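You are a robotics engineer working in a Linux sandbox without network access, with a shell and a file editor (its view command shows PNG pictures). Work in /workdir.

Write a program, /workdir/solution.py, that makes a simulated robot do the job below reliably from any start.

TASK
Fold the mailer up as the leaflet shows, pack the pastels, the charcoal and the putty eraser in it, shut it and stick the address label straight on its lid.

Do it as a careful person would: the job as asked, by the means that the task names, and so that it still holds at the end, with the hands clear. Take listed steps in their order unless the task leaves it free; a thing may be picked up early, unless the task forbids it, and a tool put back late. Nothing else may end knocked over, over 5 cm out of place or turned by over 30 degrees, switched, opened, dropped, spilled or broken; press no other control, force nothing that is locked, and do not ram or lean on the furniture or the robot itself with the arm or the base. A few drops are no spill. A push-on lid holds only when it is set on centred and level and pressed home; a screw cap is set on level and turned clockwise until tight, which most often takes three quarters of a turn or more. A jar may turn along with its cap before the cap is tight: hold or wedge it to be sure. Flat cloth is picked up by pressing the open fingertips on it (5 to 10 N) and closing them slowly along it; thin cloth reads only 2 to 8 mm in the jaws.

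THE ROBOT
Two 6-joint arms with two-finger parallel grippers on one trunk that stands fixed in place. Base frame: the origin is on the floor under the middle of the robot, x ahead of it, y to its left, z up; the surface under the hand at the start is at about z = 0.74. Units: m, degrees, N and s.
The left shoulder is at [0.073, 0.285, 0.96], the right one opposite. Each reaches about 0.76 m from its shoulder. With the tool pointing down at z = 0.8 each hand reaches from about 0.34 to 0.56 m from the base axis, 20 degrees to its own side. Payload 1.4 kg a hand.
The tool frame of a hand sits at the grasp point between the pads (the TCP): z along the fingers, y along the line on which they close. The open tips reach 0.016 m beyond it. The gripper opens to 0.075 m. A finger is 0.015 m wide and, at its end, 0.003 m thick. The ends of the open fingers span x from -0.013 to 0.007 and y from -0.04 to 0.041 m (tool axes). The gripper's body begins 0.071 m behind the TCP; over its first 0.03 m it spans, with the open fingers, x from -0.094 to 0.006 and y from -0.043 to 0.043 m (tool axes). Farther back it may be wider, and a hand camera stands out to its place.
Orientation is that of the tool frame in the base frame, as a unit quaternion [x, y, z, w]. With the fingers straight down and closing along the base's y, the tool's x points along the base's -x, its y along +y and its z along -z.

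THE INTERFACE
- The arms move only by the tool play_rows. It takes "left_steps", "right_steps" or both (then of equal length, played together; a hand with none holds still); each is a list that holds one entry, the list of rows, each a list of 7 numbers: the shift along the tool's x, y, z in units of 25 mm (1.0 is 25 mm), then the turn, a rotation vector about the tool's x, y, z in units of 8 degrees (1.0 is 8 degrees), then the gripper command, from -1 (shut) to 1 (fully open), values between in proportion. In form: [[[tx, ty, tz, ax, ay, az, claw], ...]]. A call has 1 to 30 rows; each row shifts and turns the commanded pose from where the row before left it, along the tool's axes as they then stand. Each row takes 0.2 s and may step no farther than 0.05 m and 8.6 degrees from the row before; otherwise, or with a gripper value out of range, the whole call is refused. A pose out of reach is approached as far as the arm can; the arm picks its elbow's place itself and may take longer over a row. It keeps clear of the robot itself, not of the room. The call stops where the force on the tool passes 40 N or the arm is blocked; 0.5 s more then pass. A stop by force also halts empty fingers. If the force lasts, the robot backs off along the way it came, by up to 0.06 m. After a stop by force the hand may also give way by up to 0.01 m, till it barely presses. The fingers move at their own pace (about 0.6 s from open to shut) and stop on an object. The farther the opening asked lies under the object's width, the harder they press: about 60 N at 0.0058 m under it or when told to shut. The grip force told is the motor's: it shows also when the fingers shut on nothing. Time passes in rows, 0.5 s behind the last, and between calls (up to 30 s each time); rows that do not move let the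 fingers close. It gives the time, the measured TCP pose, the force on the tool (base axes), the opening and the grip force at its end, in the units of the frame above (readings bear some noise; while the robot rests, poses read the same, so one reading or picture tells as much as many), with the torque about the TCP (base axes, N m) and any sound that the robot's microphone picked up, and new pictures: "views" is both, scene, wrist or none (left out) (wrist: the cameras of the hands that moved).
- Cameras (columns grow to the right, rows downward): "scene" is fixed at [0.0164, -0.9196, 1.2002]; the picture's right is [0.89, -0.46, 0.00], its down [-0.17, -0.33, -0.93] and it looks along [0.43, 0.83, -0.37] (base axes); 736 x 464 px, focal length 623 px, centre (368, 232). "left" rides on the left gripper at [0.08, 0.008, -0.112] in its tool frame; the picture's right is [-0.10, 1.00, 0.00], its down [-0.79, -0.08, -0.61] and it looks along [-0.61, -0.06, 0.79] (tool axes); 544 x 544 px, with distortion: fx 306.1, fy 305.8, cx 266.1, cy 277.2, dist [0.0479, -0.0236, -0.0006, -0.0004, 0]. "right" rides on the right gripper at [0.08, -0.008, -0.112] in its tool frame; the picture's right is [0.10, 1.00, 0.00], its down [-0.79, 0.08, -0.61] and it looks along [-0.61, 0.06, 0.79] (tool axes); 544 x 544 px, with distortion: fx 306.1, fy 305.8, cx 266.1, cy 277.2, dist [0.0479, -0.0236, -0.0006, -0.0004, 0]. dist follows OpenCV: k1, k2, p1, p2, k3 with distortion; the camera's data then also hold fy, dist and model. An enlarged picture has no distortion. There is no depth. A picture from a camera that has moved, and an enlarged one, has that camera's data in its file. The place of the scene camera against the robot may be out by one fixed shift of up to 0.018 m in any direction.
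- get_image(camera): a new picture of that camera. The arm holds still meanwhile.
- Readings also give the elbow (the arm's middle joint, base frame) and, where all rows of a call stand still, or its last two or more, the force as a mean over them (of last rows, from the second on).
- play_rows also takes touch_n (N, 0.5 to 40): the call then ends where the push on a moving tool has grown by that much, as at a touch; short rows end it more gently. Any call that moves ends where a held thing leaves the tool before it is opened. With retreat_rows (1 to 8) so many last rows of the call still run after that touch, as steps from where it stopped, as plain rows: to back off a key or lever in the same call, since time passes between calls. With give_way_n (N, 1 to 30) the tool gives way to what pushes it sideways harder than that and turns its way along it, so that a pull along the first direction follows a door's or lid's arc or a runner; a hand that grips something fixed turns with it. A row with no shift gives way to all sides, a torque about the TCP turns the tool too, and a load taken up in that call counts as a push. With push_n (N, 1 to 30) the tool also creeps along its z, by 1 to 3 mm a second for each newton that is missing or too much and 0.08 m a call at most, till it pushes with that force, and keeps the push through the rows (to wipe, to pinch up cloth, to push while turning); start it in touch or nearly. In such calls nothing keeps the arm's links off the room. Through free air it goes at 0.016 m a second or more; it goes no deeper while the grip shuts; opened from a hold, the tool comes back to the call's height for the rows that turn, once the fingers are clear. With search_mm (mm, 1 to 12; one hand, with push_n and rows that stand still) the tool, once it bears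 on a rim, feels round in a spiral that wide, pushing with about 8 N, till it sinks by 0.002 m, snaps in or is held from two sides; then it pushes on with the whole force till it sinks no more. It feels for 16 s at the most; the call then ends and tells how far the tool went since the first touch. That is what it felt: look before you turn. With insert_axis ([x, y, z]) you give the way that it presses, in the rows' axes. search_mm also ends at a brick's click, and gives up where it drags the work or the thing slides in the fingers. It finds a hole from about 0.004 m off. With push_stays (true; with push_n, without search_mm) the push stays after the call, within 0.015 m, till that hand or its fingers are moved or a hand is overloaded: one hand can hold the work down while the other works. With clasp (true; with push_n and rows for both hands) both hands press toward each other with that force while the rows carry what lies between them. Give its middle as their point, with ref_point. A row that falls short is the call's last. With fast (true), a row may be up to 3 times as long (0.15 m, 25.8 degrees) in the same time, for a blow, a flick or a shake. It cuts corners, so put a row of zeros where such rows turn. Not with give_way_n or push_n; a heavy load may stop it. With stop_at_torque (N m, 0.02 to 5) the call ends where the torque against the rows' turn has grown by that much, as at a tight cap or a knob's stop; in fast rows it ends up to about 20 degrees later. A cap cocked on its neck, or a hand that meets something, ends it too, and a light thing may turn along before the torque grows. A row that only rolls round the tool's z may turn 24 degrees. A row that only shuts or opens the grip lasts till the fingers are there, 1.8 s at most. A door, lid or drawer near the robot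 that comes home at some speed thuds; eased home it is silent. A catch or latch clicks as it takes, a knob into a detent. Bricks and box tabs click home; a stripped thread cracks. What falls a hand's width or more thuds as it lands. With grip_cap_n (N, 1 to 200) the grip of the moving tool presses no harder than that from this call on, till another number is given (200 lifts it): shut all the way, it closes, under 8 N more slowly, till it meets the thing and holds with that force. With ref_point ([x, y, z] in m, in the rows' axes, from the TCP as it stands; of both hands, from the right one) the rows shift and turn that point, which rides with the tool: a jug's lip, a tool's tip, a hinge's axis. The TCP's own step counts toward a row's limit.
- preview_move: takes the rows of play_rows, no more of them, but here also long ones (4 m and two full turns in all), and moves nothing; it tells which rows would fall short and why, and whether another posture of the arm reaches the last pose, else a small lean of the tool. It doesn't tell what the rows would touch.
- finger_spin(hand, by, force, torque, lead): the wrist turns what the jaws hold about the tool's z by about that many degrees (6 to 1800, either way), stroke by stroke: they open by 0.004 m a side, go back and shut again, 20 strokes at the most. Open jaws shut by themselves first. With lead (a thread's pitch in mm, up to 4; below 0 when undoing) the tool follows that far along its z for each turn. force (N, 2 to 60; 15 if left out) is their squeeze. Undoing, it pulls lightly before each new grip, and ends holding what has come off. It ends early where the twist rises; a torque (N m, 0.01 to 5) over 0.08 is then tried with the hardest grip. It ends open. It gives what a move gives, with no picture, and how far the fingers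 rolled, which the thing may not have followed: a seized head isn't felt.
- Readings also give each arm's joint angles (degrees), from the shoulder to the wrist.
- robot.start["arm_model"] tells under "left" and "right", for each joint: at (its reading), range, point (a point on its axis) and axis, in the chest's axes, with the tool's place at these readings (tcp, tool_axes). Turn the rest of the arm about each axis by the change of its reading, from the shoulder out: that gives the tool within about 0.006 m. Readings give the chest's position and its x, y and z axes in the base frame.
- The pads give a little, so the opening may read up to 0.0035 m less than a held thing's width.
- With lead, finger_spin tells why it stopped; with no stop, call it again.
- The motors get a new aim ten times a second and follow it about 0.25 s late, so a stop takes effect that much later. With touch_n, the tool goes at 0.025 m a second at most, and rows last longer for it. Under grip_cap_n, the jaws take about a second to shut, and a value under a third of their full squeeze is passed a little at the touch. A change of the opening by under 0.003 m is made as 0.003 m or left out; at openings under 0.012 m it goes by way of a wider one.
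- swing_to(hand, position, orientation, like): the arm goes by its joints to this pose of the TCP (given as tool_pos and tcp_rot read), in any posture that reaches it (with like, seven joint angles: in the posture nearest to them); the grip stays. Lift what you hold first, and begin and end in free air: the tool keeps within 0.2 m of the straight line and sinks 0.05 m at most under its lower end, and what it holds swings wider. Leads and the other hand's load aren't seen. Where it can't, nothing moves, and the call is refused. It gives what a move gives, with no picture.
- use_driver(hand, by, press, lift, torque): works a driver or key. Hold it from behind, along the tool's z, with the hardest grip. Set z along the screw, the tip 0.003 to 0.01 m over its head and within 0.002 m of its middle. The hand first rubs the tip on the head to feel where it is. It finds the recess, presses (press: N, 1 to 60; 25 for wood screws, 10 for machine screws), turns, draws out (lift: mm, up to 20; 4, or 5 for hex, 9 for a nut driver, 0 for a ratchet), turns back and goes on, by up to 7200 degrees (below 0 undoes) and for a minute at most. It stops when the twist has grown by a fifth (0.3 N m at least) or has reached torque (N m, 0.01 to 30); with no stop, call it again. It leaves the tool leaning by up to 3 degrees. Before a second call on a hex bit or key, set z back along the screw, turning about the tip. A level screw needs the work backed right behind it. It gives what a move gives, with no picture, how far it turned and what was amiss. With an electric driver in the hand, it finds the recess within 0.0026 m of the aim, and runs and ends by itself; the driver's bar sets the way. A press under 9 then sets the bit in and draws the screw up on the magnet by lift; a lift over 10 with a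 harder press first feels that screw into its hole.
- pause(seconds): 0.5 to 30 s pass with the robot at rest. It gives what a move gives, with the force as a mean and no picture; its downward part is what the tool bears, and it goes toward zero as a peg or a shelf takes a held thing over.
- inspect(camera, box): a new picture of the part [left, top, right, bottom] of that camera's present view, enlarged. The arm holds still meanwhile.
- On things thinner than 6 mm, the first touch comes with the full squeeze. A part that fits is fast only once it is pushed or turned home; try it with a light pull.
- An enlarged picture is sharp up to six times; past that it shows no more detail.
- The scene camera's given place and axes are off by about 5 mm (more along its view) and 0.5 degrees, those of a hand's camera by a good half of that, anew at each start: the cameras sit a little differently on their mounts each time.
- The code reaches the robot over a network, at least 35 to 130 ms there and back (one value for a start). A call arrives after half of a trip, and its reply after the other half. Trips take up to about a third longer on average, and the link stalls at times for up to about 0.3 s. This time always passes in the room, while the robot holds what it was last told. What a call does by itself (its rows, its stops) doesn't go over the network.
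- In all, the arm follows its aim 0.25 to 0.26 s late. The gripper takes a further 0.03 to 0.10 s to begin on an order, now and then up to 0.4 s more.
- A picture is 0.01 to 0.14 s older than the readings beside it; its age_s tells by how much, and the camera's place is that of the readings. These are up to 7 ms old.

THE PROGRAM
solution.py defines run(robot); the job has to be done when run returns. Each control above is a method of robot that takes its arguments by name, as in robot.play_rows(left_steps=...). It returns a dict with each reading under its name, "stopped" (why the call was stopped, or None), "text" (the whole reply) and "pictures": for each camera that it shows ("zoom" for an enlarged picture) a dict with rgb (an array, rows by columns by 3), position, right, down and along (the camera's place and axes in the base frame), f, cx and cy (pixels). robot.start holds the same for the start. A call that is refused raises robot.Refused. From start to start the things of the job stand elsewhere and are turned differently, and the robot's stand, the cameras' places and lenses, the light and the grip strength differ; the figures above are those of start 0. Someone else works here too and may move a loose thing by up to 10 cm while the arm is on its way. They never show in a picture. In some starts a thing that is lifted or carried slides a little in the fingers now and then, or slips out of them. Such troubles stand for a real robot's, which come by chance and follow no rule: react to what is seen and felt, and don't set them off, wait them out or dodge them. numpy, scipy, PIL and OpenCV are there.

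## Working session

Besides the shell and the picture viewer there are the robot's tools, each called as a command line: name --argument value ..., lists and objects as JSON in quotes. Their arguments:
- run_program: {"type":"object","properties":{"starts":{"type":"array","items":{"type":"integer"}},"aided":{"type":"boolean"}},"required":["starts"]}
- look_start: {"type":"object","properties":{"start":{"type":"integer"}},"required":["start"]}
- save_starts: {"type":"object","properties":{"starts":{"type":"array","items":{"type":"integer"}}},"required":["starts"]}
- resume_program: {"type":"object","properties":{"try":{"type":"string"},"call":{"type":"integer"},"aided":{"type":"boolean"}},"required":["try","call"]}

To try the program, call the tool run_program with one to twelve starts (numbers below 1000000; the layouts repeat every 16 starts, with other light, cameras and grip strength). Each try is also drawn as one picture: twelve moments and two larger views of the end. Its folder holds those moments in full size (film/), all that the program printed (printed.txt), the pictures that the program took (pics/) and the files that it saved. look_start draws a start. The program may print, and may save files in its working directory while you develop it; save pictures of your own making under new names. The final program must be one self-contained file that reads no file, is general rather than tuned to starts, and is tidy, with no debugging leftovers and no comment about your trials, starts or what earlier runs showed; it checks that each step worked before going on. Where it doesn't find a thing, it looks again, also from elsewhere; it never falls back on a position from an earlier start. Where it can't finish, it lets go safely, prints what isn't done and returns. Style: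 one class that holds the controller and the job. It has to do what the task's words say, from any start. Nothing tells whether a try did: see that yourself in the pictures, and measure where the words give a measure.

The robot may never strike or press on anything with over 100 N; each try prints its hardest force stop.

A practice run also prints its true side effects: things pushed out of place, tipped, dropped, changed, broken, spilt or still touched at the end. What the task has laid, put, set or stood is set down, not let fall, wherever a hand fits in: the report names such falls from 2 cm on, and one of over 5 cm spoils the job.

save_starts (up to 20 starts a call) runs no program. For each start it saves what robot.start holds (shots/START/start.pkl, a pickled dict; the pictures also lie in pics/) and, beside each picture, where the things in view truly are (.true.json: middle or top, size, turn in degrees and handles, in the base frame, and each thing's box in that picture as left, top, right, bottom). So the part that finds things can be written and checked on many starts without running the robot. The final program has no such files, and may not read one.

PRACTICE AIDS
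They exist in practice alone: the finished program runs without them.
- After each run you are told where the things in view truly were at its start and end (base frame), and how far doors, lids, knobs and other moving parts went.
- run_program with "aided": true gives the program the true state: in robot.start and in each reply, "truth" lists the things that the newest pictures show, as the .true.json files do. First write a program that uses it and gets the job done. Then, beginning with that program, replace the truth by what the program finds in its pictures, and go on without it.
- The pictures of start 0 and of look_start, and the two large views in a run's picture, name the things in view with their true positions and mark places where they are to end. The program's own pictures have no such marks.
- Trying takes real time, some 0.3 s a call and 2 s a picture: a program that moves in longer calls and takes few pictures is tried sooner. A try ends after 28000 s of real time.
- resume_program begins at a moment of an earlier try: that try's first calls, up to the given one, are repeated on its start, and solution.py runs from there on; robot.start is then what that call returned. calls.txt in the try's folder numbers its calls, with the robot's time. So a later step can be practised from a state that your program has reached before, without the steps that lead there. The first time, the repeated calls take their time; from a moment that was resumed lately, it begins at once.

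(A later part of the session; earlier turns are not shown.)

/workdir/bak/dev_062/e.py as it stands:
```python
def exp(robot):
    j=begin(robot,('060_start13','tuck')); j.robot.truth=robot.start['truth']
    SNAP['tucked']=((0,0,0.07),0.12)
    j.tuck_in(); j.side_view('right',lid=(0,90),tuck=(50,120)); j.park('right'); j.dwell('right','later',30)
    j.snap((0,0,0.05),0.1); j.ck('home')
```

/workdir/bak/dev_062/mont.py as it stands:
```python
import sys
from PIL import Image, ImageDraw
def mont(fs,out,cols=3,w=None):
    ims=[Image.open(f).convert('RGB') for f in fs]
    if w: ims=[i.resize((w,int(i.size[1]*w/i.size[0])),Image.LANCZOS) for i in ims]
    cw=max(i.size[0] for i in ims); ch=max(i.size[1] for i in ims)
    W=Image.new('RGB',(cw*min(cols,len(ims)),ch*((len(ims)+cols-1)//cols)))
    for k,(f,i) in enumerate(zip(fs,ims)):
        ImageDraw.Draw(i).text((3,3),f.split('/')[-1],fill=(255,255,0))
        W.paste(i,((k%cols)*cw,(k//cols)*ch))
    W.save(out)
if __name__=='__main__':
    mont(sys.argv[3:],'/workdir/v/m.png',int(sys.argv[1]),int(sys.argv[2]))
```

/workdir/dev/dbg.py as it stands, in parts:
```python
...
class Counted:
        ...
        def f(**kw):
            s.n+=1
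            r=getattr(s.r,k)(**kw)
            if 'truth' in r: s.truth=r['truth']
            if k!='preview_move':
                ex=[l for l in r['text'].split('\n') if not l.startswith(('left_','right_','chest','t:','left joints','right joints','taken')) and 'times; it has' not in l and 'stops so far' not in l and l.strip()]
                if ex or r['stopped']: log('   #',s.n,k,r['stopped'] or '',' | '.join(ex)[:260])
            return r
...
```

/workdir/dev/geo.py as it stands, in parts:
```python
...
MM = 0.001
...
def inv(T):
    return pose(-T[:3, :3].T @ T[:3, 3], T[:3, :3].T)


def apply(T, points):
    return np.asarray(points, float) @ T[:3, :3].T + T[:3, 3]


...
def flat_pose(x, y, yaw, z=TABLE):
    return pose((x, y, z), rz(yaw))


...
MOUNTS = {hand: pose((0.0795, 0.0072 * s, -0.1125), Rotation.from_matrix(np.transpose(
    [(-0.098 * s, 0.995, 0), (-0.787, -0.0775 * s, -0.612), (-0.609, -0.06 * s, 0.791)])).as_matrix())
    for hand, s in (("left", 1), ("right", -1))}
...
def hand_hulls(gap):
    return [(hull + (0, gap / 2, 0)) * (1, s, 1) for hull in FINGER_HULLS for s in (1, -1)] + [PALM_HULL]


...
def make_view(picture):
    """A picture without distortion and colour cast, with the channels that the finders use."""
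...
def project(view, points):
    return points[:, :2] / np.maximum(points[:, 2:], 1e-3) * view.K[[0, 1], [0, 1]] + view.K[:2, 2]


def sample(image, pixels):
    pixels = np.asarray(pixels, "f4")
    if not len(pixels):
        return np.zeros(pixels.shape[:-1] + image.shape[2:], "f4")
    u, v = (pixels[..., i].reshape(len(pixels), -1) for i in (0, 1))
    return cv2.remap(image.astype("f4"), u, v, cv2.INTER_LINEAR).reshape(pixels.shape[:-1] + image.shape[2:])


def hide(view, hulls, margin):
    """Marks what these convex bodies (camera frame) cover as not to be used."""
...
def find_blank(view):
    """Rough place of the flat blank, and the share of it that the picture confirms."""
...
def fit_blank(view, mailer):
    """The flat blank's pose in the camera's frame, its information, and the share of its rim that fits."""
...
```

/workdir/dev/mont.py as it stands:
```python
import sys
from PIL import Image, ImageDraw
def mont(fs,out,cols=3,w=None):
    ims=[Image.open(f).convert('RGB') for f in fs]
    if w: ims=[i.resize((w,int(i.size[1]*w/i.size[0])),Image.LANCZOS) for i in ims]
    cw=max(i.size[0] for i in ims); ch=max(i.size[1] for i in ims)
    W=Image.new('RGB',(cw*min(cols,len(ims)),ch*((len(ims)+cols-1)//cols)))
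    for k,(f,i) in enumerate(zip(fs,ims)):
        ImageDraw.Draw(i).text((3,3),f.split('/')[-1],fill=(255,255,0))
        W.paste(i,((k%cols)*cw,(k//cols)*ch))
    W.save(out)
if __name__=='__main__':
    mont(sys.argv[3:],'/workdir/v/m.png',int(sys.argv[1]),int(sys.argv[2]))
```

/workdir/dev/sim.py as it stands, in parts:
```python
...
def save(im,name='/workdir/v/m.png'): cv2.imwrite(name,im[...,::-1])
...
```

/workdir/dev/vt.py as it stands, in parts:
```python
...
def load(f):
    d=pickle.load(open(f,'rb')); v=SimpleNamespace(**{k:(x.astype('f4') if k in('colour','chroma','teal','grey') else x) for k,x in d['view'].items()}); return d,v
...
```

```bash
cd /workdir; cat dev/art.py dev/lid.py dev/dbg.py dev/e.py mk.sh
```

```text
# ---------------------------------------------------------------- the folded mailer in a picture

def build_rim():
    """Points on every panel's outline: their panel, place, outward direction, and whether the edge is a cut one."""
    rows = []
    for i, (name, panel) in enumerate(PANELS.items()):
        for shape in [panel.shape] + (SLOTS if name == "base" else []):
            p, n = outline(shape, 4 * MM)
            joined = np.any([inside(other.shape, p + 0.4 * MM * n) for other in PANELS.values() if other is not panel], 0)
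            rows.append(np.c_[np.full(len(p), i), p, n, ~joined])
    rows = np.vstack(rows)
    zero = np.zeros(len(rows))
    return SimpleNamespace(panel=rows[:, 0].astype(int), points=np.c_[rows[:, 1:3], zero + CARD / 2],
                           outward=np.c_[rows[:, 3:5], zero], cut=rows[:, 5] > 0)


RIM = build_rim()


def rim_edges(T, angles):
    """The outline of each panel's face that is turned to the camera; T is the mailer's pose in the camera's frame."""
    poses = T @ np.array(list(panel_poses(angles).values()))
    R, t = poses[RIM.panel, :3, :3], poses[RIM.panel, :3, 3]
    points, outward = np.einsum("nij,nj->ni", R, RIM.points) + t, np.einsum("nij,nj->ni", R, RIM.outward)
    face = -R[:, :, 2] * np.sign((R[:, :, 2] * points).sum(1))[:, None]
    tangents = np.cross(face, outward)
    round_edge = unit(np.cross(tangents, points))
    round_edge *= np.sign((round_edge * outward).sum(1))[:, None]
    return points + CARD / 2 * np.where(RIM.cut[:, None], face, round_edge), tangents, outward, face, poses


def card_depth(poses, view, pixels):
    """How far along the view each pixel's ray meets a panel other than its own."""
    rays = np.c_[(pixels - view.K[:2, 2]) / view.K[[0, 1], [0, 1]], np.ones(len(pixels))]
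    depth = np.full(len(pixels), np.inf)
    for i, (panel, P) in enumerate(zip(PANELS.values(), poses)):
        eye, way = inv(P)[:3, 3], rays @ P[:3, :3]
        t = (CARD / 2 - eye[2]) / (way[:, 2] + 1e-12)
        spots = eye[:2] + t[:, None] * way[:, :2]
        near = np.flatnonzero((t > 0) & (t < depth) & (RIM.panel != i)
                              & (spots > panel.shape.min(0)).all(1) & (spots < panel.shape.max(0)).all(1))
        near = near[inside(panel.shape, spots[near])]
        depth[near] = t[near]
    return depth


def shown_rim(view, T, angles):
    """The rim's pixels and normals, and where on it the card's colour should be seen to end."""
    points, tangents, outward, face, poses = rim_edges(T, angles)
    pixels, normals = edge_pixels(view, np.eye(4), (points, tangents, outward))
    within, beyond = (card_depth(poses, view, pixels + d * normals) for d in (-2, 4))
    cut_width = ((project(view, points - CARD * face) - pixels) * normals).sum(1) * RIM.cut
    broad = ((pixels - project(view, points - 25 * MM * outward)) * normals).sum(1) > 4
    clear = np.minimum(within, beyond) > points[:, 2] - CARD
    framed = (sample(view.valid, pixels - 3 * normals) > 0.99) & (sample(view.valid, pixels + 3 * normals) > 0.99)
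    return pixels, normals, clear & broad & framed & (points[:, 2] > 0.03) & (np.isinf(beyond) | (cut_width > 1.3))


def agreement(view, T, angles, edges=True):
    """How well the picture shows the mailer in this place and shape."""
    stencil = np.zeros(view.votes.shape, "u1")
    for panel, P in zip(PANELS.values(), panel_poses(angles).values()):
        corners = apply(T @ P, np.c_[panel.shape, np.full(len(panel.shape), CARD / 2)])
        corners[:, 2] = np.maximum(corners[:, 2], 0.02)
        cv2.fillPoly(stencil, [np.round(project(view, corners) * 8 - 4).astype("i4")], 1, shift=4)
    score = 4 * view.votes[stencil > 0].sum()
    if edges:
        pixels, normals, shown = shown_rim(view, T, angles)
        teal = [sample(view.teal, pixels[shown] + d * normals[shown]) for d in (-4, 0, 1.5, 3)]
        score += 40 * (np.clip((teal[0] - np.min(teal[1:], 0)) / 0.2, 0, 1) * (teal[0] > 0.2) - 0.4).sum()
    return score


def fit_mailer(view, mailer, angles, doubt, loose):
    """The mailer's place and crease angles, and for each panel how many points of its rim fit and should show.

    `doubt` gives the range to search for each crease that may stand anywhere; the `loose` ones are about known."""
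    view.votes = cv2.resize((np.clip((view.teal - 0.22) * 12, -1, 1) * view.valid).astype("f4"), None, fx=0.5, fy=0.5,
                            interpolation=cv2.INTER_AREA)
    names = list(doubt) + [name for name in loose if name not in doubt]
    camera = inv(view.T)

    def state(x):
        return (twist(x[3:9]) @ camera @ mailer @ flat_pose(*x[:3], 0), {**angles, **dict(zip(names, x[9:]))})

    x = np.r_[np.zeros(9), [angles.get(name, 0.0) for name in names]]
    for step in (32, 16, 8, 4, 2):
        for i, name in enumerate(doubt, 9) if step in (32, 4) else ():
            trials = [np.r_[x[:i], angle, x[i + 1:]] for angle in np.arange(*doubt[name], 3.0)]
            x = max([x] + trials, key=lambda x: agreement(view, *state(x), edges=step < 8))
        sizes = np.r_[MM, MM, 0.3, np.zeros(6), np.full(len(doubt), 0.5), np.zeros(len(names) - len(doubt))]
        moves = [sign * step * d for d in np.diag(sizes)[sizes > 0] for sign in (1, -1)]
        best = agreement(view, *state(x), edges=False)
        for _ in range(6 if step > 2 else 0):
            scores = [agreement(view, *state(x + d), edges=False) for d in moves]
            if max(scores) < best + 60 * step:
                break
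            x, best = x + moves[int(np.argmax(scores))], max(scores)
    prior = x.copy()
    spread = np.r_[0.01, 0.01, 4, [MM] * 3, [0.005] * 3, np.full(len(names), 4.0)]
    for reach in (10, 7, 5, 3, 2, 2):
        pixels, normals, shown = shown_rim(view, *state(x))
        offset, strength = find_steps(view.chroma, pixels, normals, reach, -1)
        goal = pixels + (offset[:, None] + 0.3) * normals
        card = sample(view.teal, goal - 3 * normals)
        use = shown & (strength > 4) & (card > 0.2) & (sample(view.teal, goal + 1.5 * normals) < 0.75 * card)
        if use.sum() < 25:
            return None
        x, H, r = solve(lambda x: ((project(view, rim_edges(*state(x))[0][use]) - goal[use]) * normals[use]).sum(1),
                        x, prior, spread, max(reach * 0.4, 0.8), rounds=2)
    good = np.bincount(RIM.panel[use][np.abs(r) < 1.3], minlength=len(PANELS))
    return SimpleNamespace(mailer=mailer @ flat_pose(*x[:3], 0), angles=state(x)[1], T=state(x)[0],
                           sigma=np.sqrt(np.diag(np.linalg.inv(H))), share=good.sum() / shown.sum(),
                           good=dict(zip(PANELS, good)),
                           shown=dict(zip(PANELS, np.bincount(RIM.panel[shown], minlength=len(PANELS)))))

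    # ------------------------------------------------------------ the lid's flaps

    def bending(self, h, grip, angles, rests, weight):
        """The pose in which a hand that pinches a flap of the lid holds the creases at `angles` against their spring."""
        point, R = self.held(grip, **angles)
        creases = [self.crease(name, **angles) for name in ("back", *angles)]
        A = np.array([np.r_[np.cross(C[:3, 0], (point - C[:3, 3]) * MM), C[:3, 0]] for C in creases])
        moments = [0] + [crease_moment(name, angle, rests[name]) for name, angle in angles.items()]
        effort, slack = np.diag([100.0] * 3 + [0.5] * 3), np.diag([0.1] + [1e-4] * len(angles))
        load = np.r_[-weight * UP, 0, 0, 0]
        wrench = load + effort @ A.T @ np.linalg.solve(A @ effort @ A.T + slack, moments - A @ load)
        return self.pressing(h, point, R, wrench[:3], moment=wrench[3:])

    def between(self, **ends):
        """The states through which the creases pass on their way to these angles."""
        begins = [self.angles.get(name, 0) for name in ends]
        count = int(np.abs(np.subtract(list(ends.values()), begins)).max() / 12) + 2
        return [dict(zip(ends, k)) for k in np.linspace(begins, list(ends.values()), count)[1:]]

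    def carry(self, grips, rests, lid, angle, weight=0):
        """Takes pinched flaps of the lid, and the lid by them, to these angles."""
        states = self.between(lid=lid, **{grip.panel: angle for grip in grips.values()})
        self.turning({h: [self.bending(h, grip, {name: state[name] for name in ("lid", grip.panel)},
                                       {"lid": max(rests[0], state["lid"] - 6), grip.panel: rests[1]}, weight)
                          for state in states] for h, grip in grips.items()}, states, speed=0.08, rest=1)
        self.note(list(grips)[0], 'carried')

    def fold_wing(self, h):
        """One finger pushes the wing round while the other comes to back the lid, and the two squeeze the fold."""
        s, name = SIDE[h], "wing" + h[0].upper()
        R = rx(-2) @ ry(s * 62) @ down(90 - 90 * s)

        def fork(wing, lid, back, off=0.0, pushing=False):
            P = panel_poses({**self.angles, "lid": lid, name: wing})[name]
            point = apply(P, np.array([s * 129, 192, -off]) * MM) / MM
            gap = np.clip(61 + back - point[1], 0, 75)
            force = P[:3, 2] * (1, wing < 90, 0) * crease_moment(name, wing) / (42 * MM) * pushing
            return self.pressing(h, point, R, force, np.array([-7.5, s * gap / 2, 16]) * MM), gap

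        start = fork(0, self.angles["lid"], -99, off=24)[0]
        self.glide({h: shifted(start, self.mailer[:3, :3] @ (s * 55, 0, 25) * MM)}, jaws=0)
        self.move({h: start}, rest=1)
        way = [(12, self.angles["lid"], -99), (20, 6, -30), (40, 7, -15), (60, 4, 5), (78, 2, 18), (95, 0, 18), (112, 0, 10),
               (128, 0, 3), (143, 0, 0), (157, 0, 0)]
        path, gaps = zip(*(fork(*row, pushing=True) for row in way))
        self.turning({h: path}, [{name: wing, "lid": lid} for wing, lid, _ in way], jaws=list(gaps), speed=0.04, rest=2)
        self.dwell(h, 'squeezed')
        way = [(135, 0, 3), (115, 0, 8), (95, 0, 12), (75, 0, 12)]
        path, gaps = zip(*(fork(*row) for row in way))
        self.turning({h: path}, [{name: max(wing, 92), "lid": lid} for wing, lid, _ in way], jaws=list(gaps), speed=0.06)
        self.move({h: shifted(self.goal[h], self.mailer[:3, :3] @ (s * 60, 0, 20) * MM)})
        self.note(h, 'free')
        self.park(h)

    def fold_tuck(self):
        grips = {"right": grip_on("tuck", (15, 272), (-0.6, -1), (1, 0))}
        self.pinch(grips, 75, tuck=36)
        self.carry(grips, (self.angles["lid"], 0), -32, 112)
        self.dwell("right", 'bent')
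        self.carry(grips, (-14, 68), -14, 73)
        self.withdraw("right", opening=30, by=75)
        self.angles.update(lid=-14, tuck=68)
        self.note("right", 'let go')
        self.park("right")
        self.unclamp("left")

    def spot(self, panel, place, off=0.0, **angles):
        """A place (mm) on a panel's outer face, and the way into the panel there."""
        P = panel_poses({**self.angles, **angles})[panel]
        return apply(P, np.array([*place, -3 - off]) * MM) / MM, P[:3, 2]

    def tuck_in(self):
        """One hand presses the lid down while the other bends the tuck flap in behind the front wall."""
        on_lid, tuck_spot, rest = rx(-6) @ ry(-35) @ down(180), (-7, 284), self.angles["tuck"]

        def on_tuck(lid):
            return rx(np.interp(lid, (-15, 45), (20, 50))) @ ry(25) @ down(0)

        def lever(lid):
            return np.interp(lid, (18, 42), (55, 33))

        def bending(tuck):
            return PANELS["tuck"].stiffness * (tuck - rest) / (40 * MM)

        def pusher(lid, tuck):
            point, normal = self.spot("tuck", tuck_spot, lid=lid, tuck=tuck)
            return self.pressing("right", point, on_tuck(lid), normal * bending(tuck))

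        def backer(lid, tuck):
            point, normal = self.spot("lid", (7, 130 + lever(lid)), lid=lid)
            moment = 0.3 - bending(tuck) * (40 + 114 * np.cos(np.radians(tuck))) * MM
            return self.pressing("left", point, on_lid, normal * moment / (lever(lid) * MM))

        lid = self.angles["lid"]
        self.glide({"right": self.at(self.spot("tuck", tuck_spot, 30)[0] + (30, -10, 25), on_tuck(lid))}, jaws=0)
        self.move({"right": [self.at(self.spot("tuck", tuck_spot, off)[0], on_tuck(lid)) for off in (25, 6)]}, speed=0.08, rest=1)
        states = self.between(lid=max(18, lid + 4), tuck=rest + 8)
        self.turning({"right": [pusher(**state) for state in states]}, states, speed=0.05, rest=1)
        self.note("right", 'lowered')
        over = self.spot("lid", (7, 130 + lever(self.angles["lid"])), 18)[0]
        self.glide({"left": self.at(over + (-110, 0, 50), on_lid)}, jaws=0)
        self.move({"left": self.at(over, on_lid)}, rest=1)
        self.move({"left": backer(**states[-1])}, speed=0.04, rest=1)
        self.note("left", 'backed')
        for lid, tuck in ((42, rest + 14), (43, 113), (66, 113), (68, 102)):
            states = self.between(lid=lid, tuck=tuck)
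            self.turning({"left": [backer(**state) for state in states], "right": [pusher(**state) for state in states]},
                         states, speed=0.03, rest=2)
            self.note("left", 'tuck%d' % lid)
            self.note("right", 'tuck')
        self.move({"right": self.hand("right") @ pose((0, 0, -20 * MM)),
                   "left": self.pressing("left", self.tip("left"), on_lid, -11 * UP)}, speed=0.04)
        self.note("left", 'tucked')
        self.move({"right": [self.at(point, on_tuck(0)) for point in ((10, -75, 140), (0, -25, 135))]})
        states = [dict(lid=lid, tuck=171 - 0.9 * lid) for lid in (66, 75, 85, 90)]
        self.turning({"right": [self.pressing("right", self.spot("lid", (-7, 222), **state)[0], on_tuck(0), -5 * UP) for state in states]},
                     states, speed=0.05)
        self.note("right", 'down')
        self.move({"right": self.pressing("right", (-7, -33, 75), on_tuck(0), -25 * UP)}, speed=0.04, rest=3)
        self.note("right", 'home')
        self.dwell("right", 'home')
        self.lift_off(*HANDS, height=150)
        self.note("right", 'free')
        self.park(*HANDS)

import pickle, os, time, traceback, glob
np.set_printoptions(precision=3, suppress=True, linewidth=200)
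LOG=open('log.txt','w')
def log(*a): print(*a,file=LOG,flush=True)
SHORT={'front wall':'front','back wall':'back','lid':'lid','tuck flap':'tuck'}
for _s,_t in(('left','L'),('right','R')):
    for _a,_b in(('front ear','fear'),('back ear','bear'),('outer wall','outer'),('wall top','top'),('inner wall','inner'),('lid wing','wing')): SHORT[f'{_s} {_a}']=_b+_t
def fm(v,n=1): return ','.join(f'{x:.{n}f}' for x in v)
SNAP={}; STEP=[]; STOP=[]
class Counted:
    def __init__(s,robot,n=0): s.r=robot; s.n=n; s.start=robot.start; s.Refused=robot.Refused; s.truth=robot.start.get('truth',[])
    def __getattr__(s,k):
        def f(**kw):
            s.n+=1
            r=getattr(s.r,k)(**kw)
            if 'truth' in r: s.truth=r['truth']
            if k!='preview_move':
                ex=[l for l in r['text'].split('\n') if not l.startswith(('left_','right_','chest','t:','left joints','right joints','taken')) and 'times; it has' not in l and 'stops so far' not in l and l.strip()]
                if ex or r['stopped']: log('   #',s.n,k,r['stopped'] or '',' | '.join(ex)[:260])
            return r
        return f
class Dbg(Job):
    def ck(s,tag):
        d={k:v for k,v in s.__dict__.items() if k!='robot'}; d['reply']={k:v for k,v in s.reply.items() if k!='pictures'}
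        pickle.dump((s.robot.n,d),open(f'ck_{tag}.pkl','wb')); log('CK',tag,'call',s.robot.n,'t',s.reply['t']); print('CK',tag,s.robot.n)
    def note(s,h,tag,local=(0,0,TIP)):
        s.show(h,tag,local)
        if tag in SNAP: s.snap(*SNAP.pop(tag))
    def seen(s,view,fit,doubt):
        tr=s.ang(); m=s.tm()
        d=dict(view.__dict__); d.pop('votes',0)
        pickle.dump(dict(view={k:(v.astype('f2') if k in('colour','chroma','teal','grey') else v) for k,v in d.items()},mailer=s.mailer,angles=dict(s.angles),doubt=doubt,true=tr,tm=m),open(f'view_{s.robot.n:03d}.pkl','wb'))
        if not fit: log(s.robot.n,'SEE',view.hand[0],'no fit'); return
        mv=inv(s.mailer)@fit.mailer; e=inv(s.tpose())@fit.mailer if m else np.eye(4)
        log(s.robot.n,'SEE',view.hand[0],'%.2f/%d'%(fit.share,sum(fit.shown.values())),'mv',fm([*mv[:2,3]*1000,yaw_of(mv)]),'err',fm([*e[:2,3]*1000,yaw_of(e)],0),' '.join(f"{k}={v:.0f}"+(f"({tr[k]:.0f})" if k in tr and abs(tr[k]-v)>2 else '') for k,v in fit.angles.items() if k in doubt or (k in tr and abs(tr[k]-v)>3)))
    def turning(s,paths,states,**o):
        n=STEP.pop(0) if STEP else 0
        if not n: return Job.turning(s,paths,states,**o)
        for i in range(0,len(states),n):
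            Job.turning(s,{h:p[i:i+n] for h,p in paths.items()},states[i:i+n],**{k:(v[i:i+n] if isinstance(v,list) else v) for k,v in o.items()})
            s.note(list(paths)[0],'st%d'%(i//n)); 
            if 'st%d'%(i//n) in STOP: raise Unfinished('stop')
    def tpose(s):
        m=s.tm(); return flat_pose(m['centre'][0],m['centre'][1],m['yaw'])
    def follow(s):
        "truth-aided update of mailer pose and angles"
        s.take(s.robot.play_rows(left_steps=[[[0,0,0,0,0,0,s.claw['left']]]],views='scene'))
        T=s.tpose()
        if 'off' not in s.__dict__: s.off=s.mailer@inv(T)
        s.mailer=s.off@T; s.angles.update(s.ang())
    def ang(s):
        return {SHORT[t['name'][7:]]:t['now'] for t in s.robot.truth if 'moves' in t and t['name'][7:] in SHORT}
    def tm(s):
        for t in s.robot.truth:
            if t['name']=='mailer': return t
    def mm(s,m):
        if not m: return ''
        t=f"M({m['centre'][0]},{m['centre'][1]},{m['centre'][2]},{m['yaw']},t{m['tilt']}) "
        if t==s.__dict__.get('_m'): return ''
        s._m=t; return t
    def tr(s):
        m=s.tm(); old=s.__dict__.setdefault('_a',{}); new={k:v for k,v in sorted(s.ang().items()) if abs(v-old.get(k,0))>0.7}; old.update(new)
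        return s.mm(m)+' '.join(f'{k}={v:.0f}' for k,v in new.items())
    def show(s,h,tag='',local=(0,0,TIP)):
        T=s.hand(h); M=inv(s.mailer); p=apply(M@T,local)*1000; g=apply(M@s.goal[h],local)*1000
        log(s.robot.n,tag,h[0],'p',fm(p),'d',fm(g-p,0),'F',fm(M[:3,:3]@s.force(h),0),'g%.0f'%(s.gap(h)*1000),s.tr())
    def snap(s,at=(0,0,0.04),w=0.16):
        sc=s.scene; v=apply(s.mailer,at)-sc['position']; z=v@sc['along']; c=np.array([v@sc['right'],v@sc['down']])/z*sc['f']+[sc['cx'],sc['cy']]; k=w*sc['f']/z
        s.robot.inspect(camera='scene',box=[int(max(0,c[0]-k*1.58)),int(max(0,c[1]-k)),int(min(736,c[0]+k*1.58)),int(min(464,c[1]+k))]); log(s.robot.n,'snap',s.tr())
def begin(robot,ck=None):
    if ck is None:
        j=Dbg(Counted(robot)); j.scene={k:v for k,v in robot.start['pictures']['scene'].items() if k!='rgb'}; return j
    n,d=pickle.load(open(glob.glob(f'/workdir/runs/{ck[0]}*/ck_{ck[1]}.pkl')[0],'rb')); j=Dbg.__new__(Dbg); j.carrier=None; j.__dict__.update(d); j.robot=Counted(robot,n); return j
def run(robot):
    try: exp(robot)
    except Exception as e: log("EXC",repr(e)[:200],[f"{f.name}:{f.lineno}" for f in traceback.extract_tb(e.__traceback__)][1:])
def ori(az,tx=0,ty=0):
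    "mailer-frame orientation: camera side toward azimuth az, then top leaned by tx toward +x, ty toward +y"
    z=-unit([np.tan(np.radians(tx)),np.tan(np.radians(ty)),1]); ax=np.cross((0,0,-1),z); n=np.linalg.norm(ax)
    R=aim((0,0,-1),(np.cos(np.radians(az)),np.sin(np.radians(az)),0))
    return (turn(ax/n,np.degrees(np.arcsin(n))) if n>1e-9 else np.eye(3))@R
def wz(j,h,local=POINT,w=50):
    c=apply(inv(j.mount[h]),local); u,v=c[:2]/c[2]*306+(266,277)
    j.robot.inspect(camera=h,box=[int(max(0,u-w)),int(max(0,v-w)),int(min(544,u+w)),int(min(544,v+w))])
def cheat(j):
    m=j.tm(); j.mailer=flat_pose(m['centre'][0],m['centre'][1],m['yaw'])
def cs(t): return np.cos(np.radians(t)),np.sin(np.radians(t))
def refind(j,h):
    v=j.look(h); T,H,share=fit_blank(v,j.mailer); T=v.T@T; j.mailer=flat_pose(T[0,3],T[1,3],yaw_of(T)); log('refind %.2f'%share,fm(T[:3,3]*1000),'%.1f'%yaw_of(T),j.tr())
def thing(j,name):
    for t in j.robot.truth:
        if t['name']==name: return t
def lab(j,tag,name='label'):
    t=thing(j,name); log(j.robot.n,tag,t and {k:v for k,v in t.items() if k not in('name','box')})
def preview(j,h,T):
    q,m=any_inverse(j.chain[h],j.errors[h],T)
    if m<5: return None
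    steps=j.plan(h,[j.posed(h,k) for k in np.linspace(j.aimed[h],q,13)[1:]])[0]
    r=j.robot.preview_move(**{h+'_steps':[[np.r_[s[:3]/0.025,np.degrees(s[3:])/8,0.0].tolist() for s in steps]]})
    return m,r['text']
def exp(robot):
    j=begin(robot,('062_start13','home')); j.robot.truth=robot.start['truth']; h='left'; texts={}
    for lx,ly in ((0.298,0.33),(0.298,0.38),(0.348,0.28)):
        for az in (180,0):
            for pitch in (30,40,50):
                out=[]
                for lean in (-60,-40,-20,0,20,40):
                    r=preview(j,h,flat_pose(lx,ly,-90)@hand_at(np.array([lean/4,-40,80])*MM,rx(pitch)@ry(lean)@down(az)))
                    if r: k=''.join(c for c in r[1].split('\n')[0][:70] if not c.isdigit()); texts.setdefault(k,r[1][:300]); out.append(f'{lean}:{int(r[0])}#{list(texts).index(k)}')
                log(lx,ly,az,pitch,*out)
    for i,t in enumerate(texts.values()): log(i,t)
    box=j.mailer; j.mailer=flat_pose(0.400,0.379,-90)
    j.glide({h:j.facing((0,-130,290),(0,0,75))},jaws=75,rest=2); j.look(h); lab(j,'start')
    R=rx(45)@down(180)
    j.glide({h:j.at((0,-75,125),R)},jaws=40); j.move({h:j.at((0,-38,78),R)},speed=0.05,rest=1); lab(j,'around'); j.snap((0,-0.02,0.08),0.06); j.ck('around')
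    j.move({h:[j.at((0,-39,80),R),j.at((0,-40,82),R)]},jaws=[20,0],speed=0.01,rest=3); j.note(h,'pinch'); lab(j,'pinched'); j.snap((0,-0.02,0.08),0.06)
    j.move({h:j.at((0,-42,105),R)},speed=0.03,rest=1); j.note(h,'up'); lab(j,'up'); j.snap((0,-0.0,0.09),0.07)
    j.move({h:j.at((0,-45,200),R)},speed=0.05,rest=1); j.note(h,'up'); lab(j,'up'); j.snap((0,-0.0,0.16),0.09); j.look(h); j.ck('held')
#!/bin/bash
cd /workdir; cat "$@" > solution.py; python3 -m py_compile solution.py && echo built
```

```bash
cd /workdir; for d in runs/0{20,31,41,52,55,59,62,63}*; do f=$(ls -t $d/* -d | head -1); echo $d $(stat -c %y $d/calls.txt | cut -c12-19) first=$(ls -tr $d/*.pkl $d/log.txt 2>/dev/null| head -1 | xargs stat -c %w | cut -c12-19) $(wc -l < $d/calls.txt) $(tail -1 $d/calls.txt | cut -c1-60); done; cat dev/t6.py dev/t3.py dev/dry.py dev/items.py; nproc; ls runs/063*
```

```text
runs/020_start1 00:00:00 first=21:14:50 26 26 67.0 s play_rows
runs/020_start13 00:00:00 first=21:14:50 26 26 66.6 s play_rows
runs/020_start7 00:00:00 first=21:14:50 26 26 66.2 s play_rows
runs/031_start13 00:00:00 first=21:14:53 73 73 172.9 s play_rows
runs/041_start13 00:00:00 first=21:15:04 171 171 442.2 s inspect
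runs/052_start13 00:00:00 first=21:15:16 164 164 450.6 s play_rows
runs/055_start13 00:00:00 first=21:15:19 264 264 671.8 s inspect
runs/059_start13 00:00:00 first=21:56:55 329 329 880.7 s inspect
runs/062_start13 00:00:00 first=22:22:57 344 344 965.2 s inspect
runs/063_start13 00:00:00 first=22:26:56 400 400 984.6 s get_image
__name__='x'; exec(open('/workdir/dev/t3.py').read())
L={}
for s in range(16):
    for f in glob.glob(f'/workdir/shots/{s}/pics/*.true.json'):
        for k in json.load(open(f))['things']:
            if k['name']=='label': L[s]=k['centre'][:2]
            if k['name']=='label feeder': L.setdefault(s,[round(k['centre'][0]-0.026,3),k['centre'][1]])
print(L); print(CH['left'].limits.T, CH['left'].points)
for lx,ly in sorted(set(map(tuple,L.values()))):
    M=flat_pose(lx,ly,-90); out=[]
    for h in HANDS:
      for az in (180,0):
        best=None
        for pitch in (90,75,60,50,40,30,20):
            for lean in (0,20,-20,40,-40,60,-60,80,-80):
                T=M@hand_at(np.array([np.sign(lean)*min(abs(lean)/3,25),-45,75])*MM,rx(pitch)@ry(lean)@down(az))
                q,m=ik(h,T)
                if m>6 and platform(T,0.02)>0.02:
                    c=apply(T,cloud(0.02)); d=min(np.linalg.norm((c-(0.06,y,0.93))*(1,1,0.7),axis=1).min() for y in (0.3,-0.3))
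                    if d>0.09: best=(pitch,lean,int(m),int(d*1000)); break
            if best: break
        out.append(f'{h[0]}{az}:{best}')
    print((lx,ly),*out)
exec(open('/workdir/dev/dry.py').read())
TRAY={'front':89,'back':89,'lid':-22,**{k+t:v for k,v in(('fear',90),('bear',90),('outer',90),('top',88),('inner',92)) for t in 'LR'}}
def scan(h,grip,states,x0=0.37,y0=0,extra={}):
    j=Dry(x0,y0); j.angles.update(TRAY); j.angles.update(extra); q=None; mg=[]; cl=[]; 
    for st in states:
        T=j.at(*j.held(grip,**st)); q,m=(ik(h,T) if q is None else inverse(CH[h],ERR,T,q)); mg.append(m)
        d=to_panels(inv(j.mailer)@T,0.003,{**j.angles,**st},skip=[grip.panel],q=q,h=h,M=j.mailer); k=min(d,key=d.get); cl.append((d[k]*1000,k)); cl.append((platform(T,0.003)*1000-40,'body'))
    return f"margin {min(mg):.0f}@{np.argmin(mg)} clear {min(cl)[0]:.0f} {min(cl)[1]}@{cl.index(min(cl))//2} q{np.round(q).astype(int)}"
if __name__=='__main__':
  h,s='right',1
  print('TUCK')
  for extra in ({},{'wingL':88,'wingR':88}):
    for diag in (0,25):
      for cam in (1,-1):
        g=grip_on('tuck',(20*cam,272),(-np.tan(np.radians(diag)),-1),(cam,0))
        print(bool(extra),diag,cam,scan(h,g,[dict(lid=a,tuck=b) for a,b in np.linspace((-22,32),(-65,150),9)],extra=extra))
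  print('WING')
  for extra in ({},{'tuck':90}):
    for lid in (-30,-10):
      for diag in (40,55,70):
        for cam in (1,-1):
          g=grip_on('wingR',(112,190),(-np.tan(np.radians(diag)),-1),(0,cam))
          print(bool(extra),lid,diag,cam,scan(h,g,[dict(lid=lid,wingR=b) for b in np.linspace(15,146,10)],extra=extra))
"offline dry run: reach + clearances. usage: from dry import *"
exec(open('/workdir/dev/sim.py').read())
import sys
def log(*a): pass
exec(''.join(open('/workdir/dev/'+f).read() for f in ('ctl.py','fold.py','lid.py')))
class Dry(Job):
    def __init__(s,x0,y0,yaw=-90):
        s.real={h:np.eye(4) for h in HANDS}; Job.__init__(s,SimpleNamespace(start=_s)); s.home=s.mailer=flat_pose(x0,y0,yaw); s.gaps={h:0.075 for h in HANDS}; s.real={}; s.rec=[]; s.loaded={}
        for h in HANDS: s.aimed[h]=PARKED.copy(); s.goal[h]=s.real[h]=s.posed(h,PARKED)
        s.reply=dict(s.reply,stopped=None,text='')
    def note(s,*a): pass
    def dwell(s,*a): pass
    def locate(s,*a,**k): return True
    def settle(s,*a,**k): pass
    def turning(s,paths,states,**o):
        for i,st in enumerate(states):
            s.angles.update(st); s.fine=False; s.move({h:p[i] for h,p in paths.items()},**{k:(v[i] if isinstance(v,list) else v) for k,v in o.items()}); s.fine=True
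    def hand(s,h): return s.real[h]
    def gap(s,h): return s.gaps[h]
    def pressing(s,h,point,R,force,local=POINT,moment=(0,0,0)):
        T=Job.pressing(s,h,point,R,force,local,moment); s.loaded[id(T)]=(T,s.at(point,R,local)); return T
    def move(s,paths,speed=0.15,rest=0,jaws=None,**o):
        paths={h:[p] if isinstance(p,np.ndarray) else list(p) for h,p in paths.items()}; n=max(map(len,paths.values()))
        f=sys._getframe(1); names=[]
        while f and f.f_code.co_name not in('<module>','trial'): names.append(f'{f.f_code.co_name}:{f.f_lineno}' if not names or names[-1].startswith(('glide','hover','turning')) else f.f_code.co_name); f=f.f_back
        tag='<'.join(k for k in names if not k.startswith(('glide','hover','turning','<')) and k!='f')
        for i in range(n):
            A=dict(s.real); G=dict(s.goal); B={}
            for h,p in paths.items():
                T=p[min(i,len(p)-1)]; B[h]=s.loaded[id(T)][1] if id(T) in s.loaded else s.real[h] if T is s.goal[h] else T; s.goal[h]=T
                if jaws is not None: s.gaps[h]=(max(jaws,3) if o.get('grip_cap_n',200)==200 else jaws+13)*MM
            m=max(1,int(max(max(np.linalg.norm(untwist(inv(A[h])@B[h])[:3])/0.03,np.linalg.norm(untwist(inv(A[h])@B[h])[3:])/0.2) for h in B)+0.5))
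            m=m if getattr(s,'fine',True) else 1
            for k in range(1,m+1):
                mg={}
                for h in B:
                    s.real[h]=blend(A[h],B[h],k/m); s.aimed[h],mg[h]=inverse(s.chain[h],s.errors[h],blend(G[h],s.goal[h],k/m),s.aimed[h])
                s.rec.append((tag,dict(s.real),dict(s.gaps),dict(s.aimed),mg,s.mailer,dict(s.angles)))
        return True
def report(j,lim=dict(margin=6,hands=20,body=25,card=3),skip={}):
    worst={}
    def put(k,tag,v,extra=''):
        if v<lim[k] and ((k,tag) not in worst or v<worst[k,tag][0]): worst[k,tag]=(v,extra)
    for tag,T,g,q,mg,M,ang in j.rec:
        held={}
        for h in mg:
            put('margin',tag,mg[h],h[0]+str(np.round(q[h]).astype(int))); put('body',tag,1000*platform(T[h],g[h]),h[0])
            for n,d in to_panels(inv(M)@T[h],g[h],ang,q=q[h],h=h,M=M,skip=[n for n,P in panel_poses(ang).items() if P[2,2]>0.99 or any(k in tag and n.startswith(v) for k,v in skip.items())]).items():
                if n!='table' and not (d<0 and g[h]<0.004 and h in held.get(n[:5],())): put('card',tag,1000*d,h[0]+' '+n)
        if np.linalg.norm(T['left'][:3,3]-T['right'][:3,3])<0.33: put('hands',tag,1000*between(T['left'],g['left'],T['right'],g['right'],q['left'],q['right']))
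    for (k,tag),(v,e) in worst.items(): print(f'   {k} {v:.0f} {tag} {e}')
def trial(fn,places,**kw):
    for p in places:
        j=Dry(*p); print(p)
        try: fn(j)
        except Unfinished as e:
            import traceback; print('   FAIL',e,[f'{f.name}:{f.lineno}' for f in traceback.extract_tb(e.__traceback__)[2:-2]])
        report(j,**kw)
    return j
IT={}
for s in range(16):
    for f in glob.glob(f'/workdir/shots/{s}/pics/*.true.json'):
        for k in json.load(open(f))['things']:
            if k['name'] in('pastels','charcoal','putty eraser','picking board','mailer leaflet'): IT.setdefault(s,{})[k['name']]=(*k['centre'][:2],k['yaw'])
2
calls.txt
ck_around.pkl
ck_held.pkl
film
film.png
log.txt
pics
printed.txt
solution.py
```

```bash
cd /workdir; ls runs/063*/pics | tail; ls shots/0/pics; python3 dev/mont.py 4 380 $(for s in 0 1 2 3 4 5 6 7 9 10 12; do ls shots/$s/pics/*right.png; done) $(ls runs/063*/pics/*left.png | tail -2 | head -1)
```

```text
446_zoom.json
446_zoom.png
448_zoom.json
448_zoom.png
450_zoom.json
450_zoom.png
452_zoom.json
452_zoom.png
453_left.json
453_left.png
000_left.json
000_left.png
000_left.true.json
000_right.json
000_right.png
000_right.true.json
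000_scene.json
000_scene.png
000_scene.true.json
```

View /workdir/v/m.png

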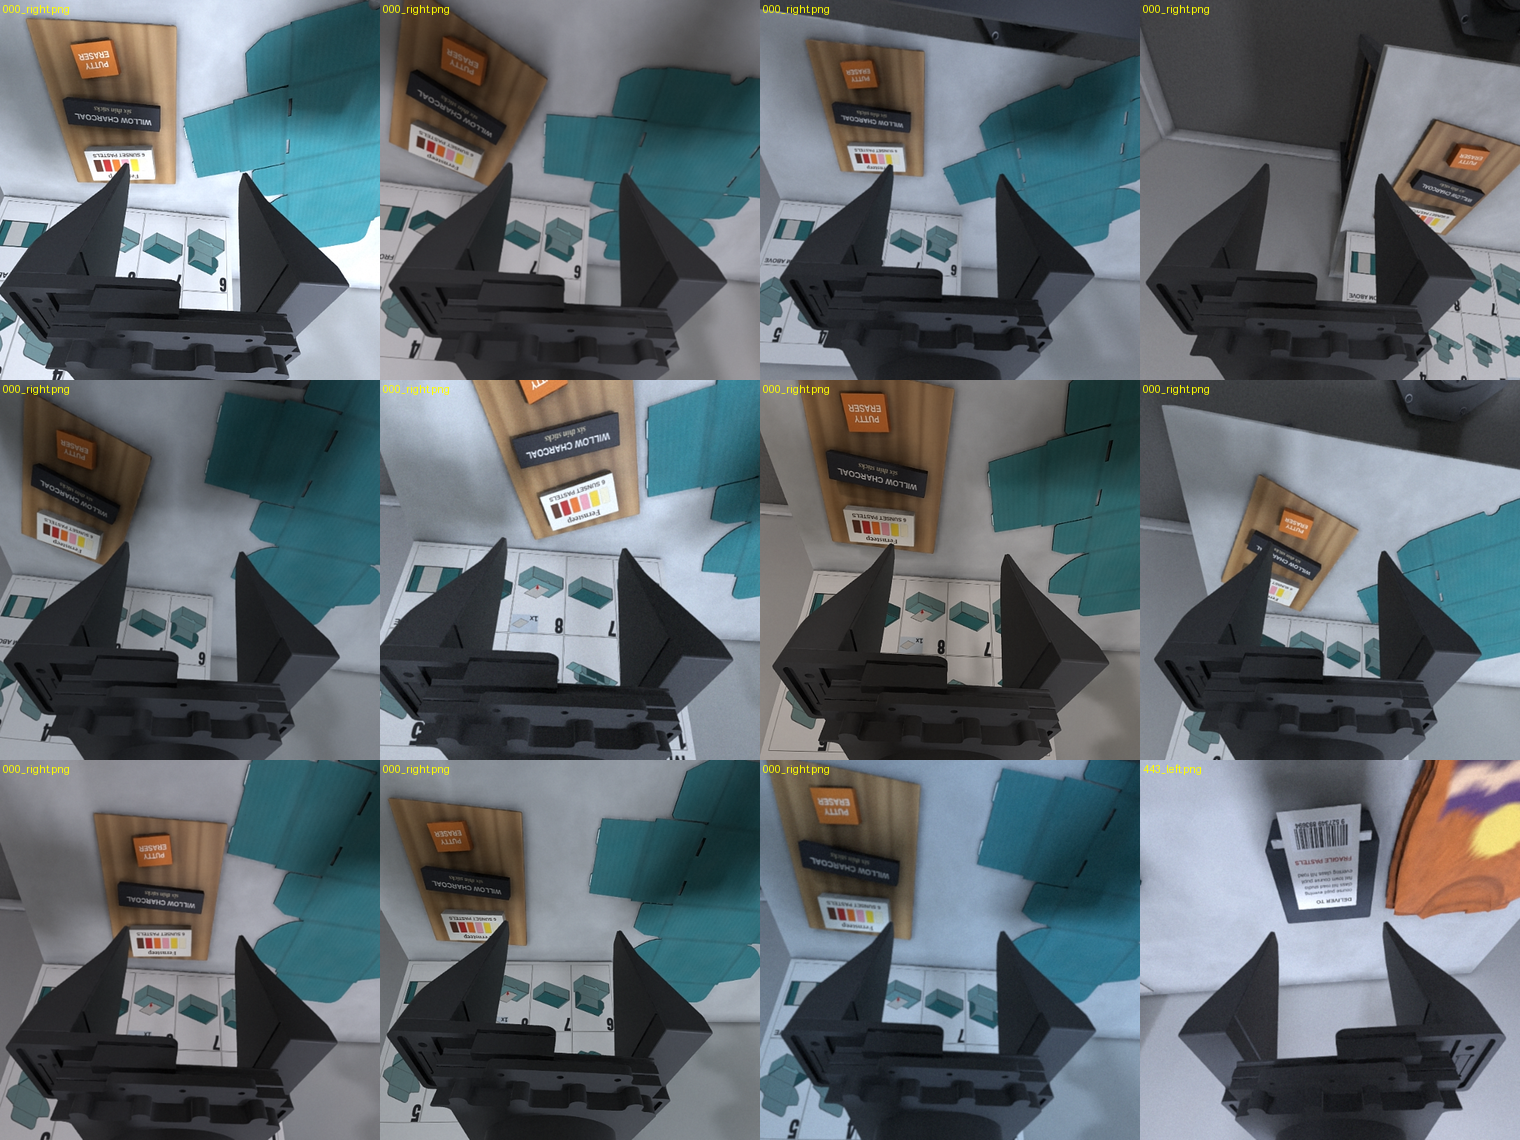

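```bash
cd /workdir; cat > dev/f1.py <<'E'
exec(open('/workdir/dev/geo.py').read())
import pickle,json,glob
from PIL import Image
np.set_printoptions(precision=2,suppress=True,linewidth=200)
POS=np.load('/workdir/dev/poses.npy')
def start_view(s):
    st=pickle.load(open(f'/workdir/shots/{s}/start.pkl','rb')); v=make_view(st['pictures']['right'])
    hide(v,[apply(inv(MOUNTS['right']),h) for h in hand_hulls(0.075)],8)
    T,H,share=fit_blank(v,find_blank(v)[0])
    v.T=flat_pose(*POS[s][:3])@inv(T)
    th={k['name']:k for k in json.load(open(f'/workdir/shots/{s}/pics/000_right.true.json'))['things']}
    return v,share,th
def load_pic(f):
    p=json.load(open(f[:-4]+'.json')); p['rgb']=np.array(Image.open(f))[...,:3]; return p
if __name__=='__main__':
    rows=[]
    for s in (5,6,1,12):
        v,share,th=start_view(s); row=[]
        for n in ('pastels','charcoal','putty eraser'):
            k=th[n]; M=flat_pose(*k['centre'][:2],k['yaw'],0.748+(0.018 if n=='pastels' else 0.016))
            gx,gy=np.meshgrid(np.arange(-80,80,0.4),np.arange(40,-40,-0.4))
            px=project(v,apply(inv(v.T)@M,np.stack([gx,gy,0*gx],-1).reshape(-1,3)*MM)).reshape(*gx.shape,2)
            im=sample(v.colour,px); row.append(im)
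            if n=='pastels': print(s,share,[tuple(im[95:105,200+int(x/0.4)-3:200+int(x/0.4)+3].mean((0,1)).astype(int)) for x in (-70,-48,-35,-21,-7,7,21,35)])
            else: print('   ',n,np.median(im[70:130,160:240].reshape(-1,3),0))
        rows.append(np.hstack(row))
    Image.fromarray(np.clip(np.vstack(rows),0,255).astype('u1')).save('/workdir/v/m.png')
    print(POS[5], json.load(open(glob.glob('/workdir/runs/063*/pics/443_left.json')[0])))
E
python3 dev/f1.py | sed 's/np.int64//g'
```

```text
5 0.9921259842519685 [((201), (164), (129)), ((255), (251), (237)), ((254), (243), (216)), ((255), (222), (86)), ((249), (174), (184)), ((252), (134), (74)), ((200), (67), (67)), ((111), (73), (62))]
    charcoal [84.63 84.33 87.66]
    putty eraser [0. 0. 0.]
6 1.0 [((109), (85), (60)), ((160), (159), (154)), ((161), (154), (135)), ((157), (135), (40)), ((152), (102), (108)), ((152), (74), (30)), ((119), (32), (28)), ((61), (37), (28))]
    charcoal [33.05 32.08 34.28]
    putty eraser [145.08  80.67  38.71]
1 0.9536679536679536 [((129), (99), (69)), ((172), (169), (162)), ((172), (164), (141)), ((173), (148), (40)), ((173), (114), (122)), ((175), (83), (33)), ((142), (35), (33)), ((74), (43), (32))]
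    charcoal [35.88 34.38 32.27]
    putty eraser [102.15  59.9   33.5 ]
12 1.0 [((141), (110), (78)), ((186), (183), (175)), ((191), (182), (158)), ((191), (165), (51)), ((185), (123), (132)), ((175), (85), (36)), ((129), (33), (31)), ((62), (37), (29))]
    charcoal [38.36 38.17 36.9 ]
    putty eraser [168.39 102.63  64.75]
[  0.25   0.03 -71.66] {'position': [0.2676, 0.3817, 1.0371], 'right': [0.0066, 0.9997, -0.0251], 'down': [0.6171, 0.0158, 0.7868], 'along': [0.7869, -0.0206, -0.6168], 'f': 306.1, 'cx': 266.1, 'cy': 277.2, 'fy': 305.8, 'dist': [0.0479, -0.0236, -0.0006, -0.0004, 0], 'model': 'radial', 'age_s': 0.021}
```

View /workdir/v/m.png

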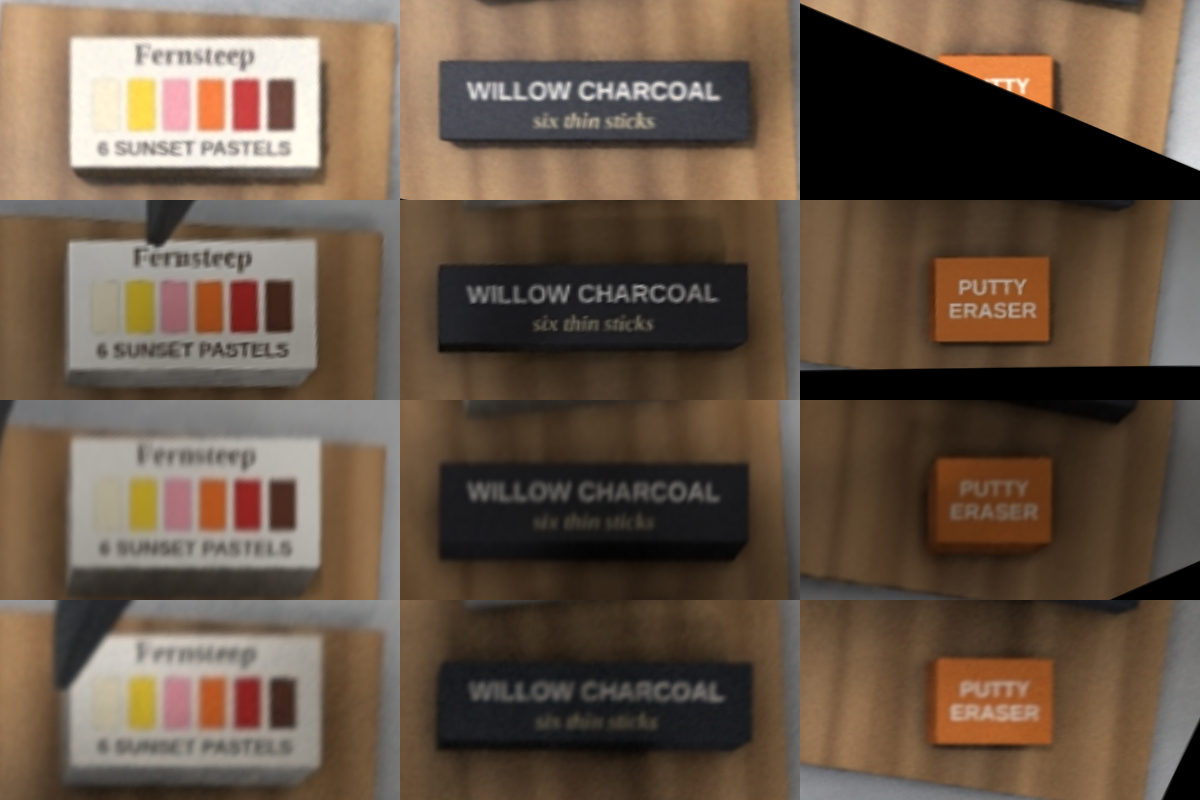

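```bash
cd /workdir; cat > /tmp/a.py <<'E'
__name__='x'; exec(open('/workdir/dev/f1.py').read())
v=make_view(load_pic(glob.glob('/workdir/runs/063*/pics/443_left.png')[0]))
im=np.clip(v.colour,0,255).astype('u1'); crop=cv2.resize(im[50:240,170:350],None,fx=4,fy=4,interpolation=cv2.INTER_CUBIC)
M=flat_pose(0.40,0.379,-90,0.815)
gx,gy=np.meshgrid(np.arange(-95,95,0.25),np.arange(95,-95,-0.25))
px=project(v,apply(inv(v.T)@M,np.stack([gx,gy,0*gx],-1).reshape(-1,3)*MM)).reshape(*gx.shape,2)
Image.fromarray(np.hstack([crop,np.clip(sample(v.colour,px),0,255).astype('u1')])).save('/workdir/v/m.png')
E
python3 /tmp/a.py
```

```text
(no output)
```

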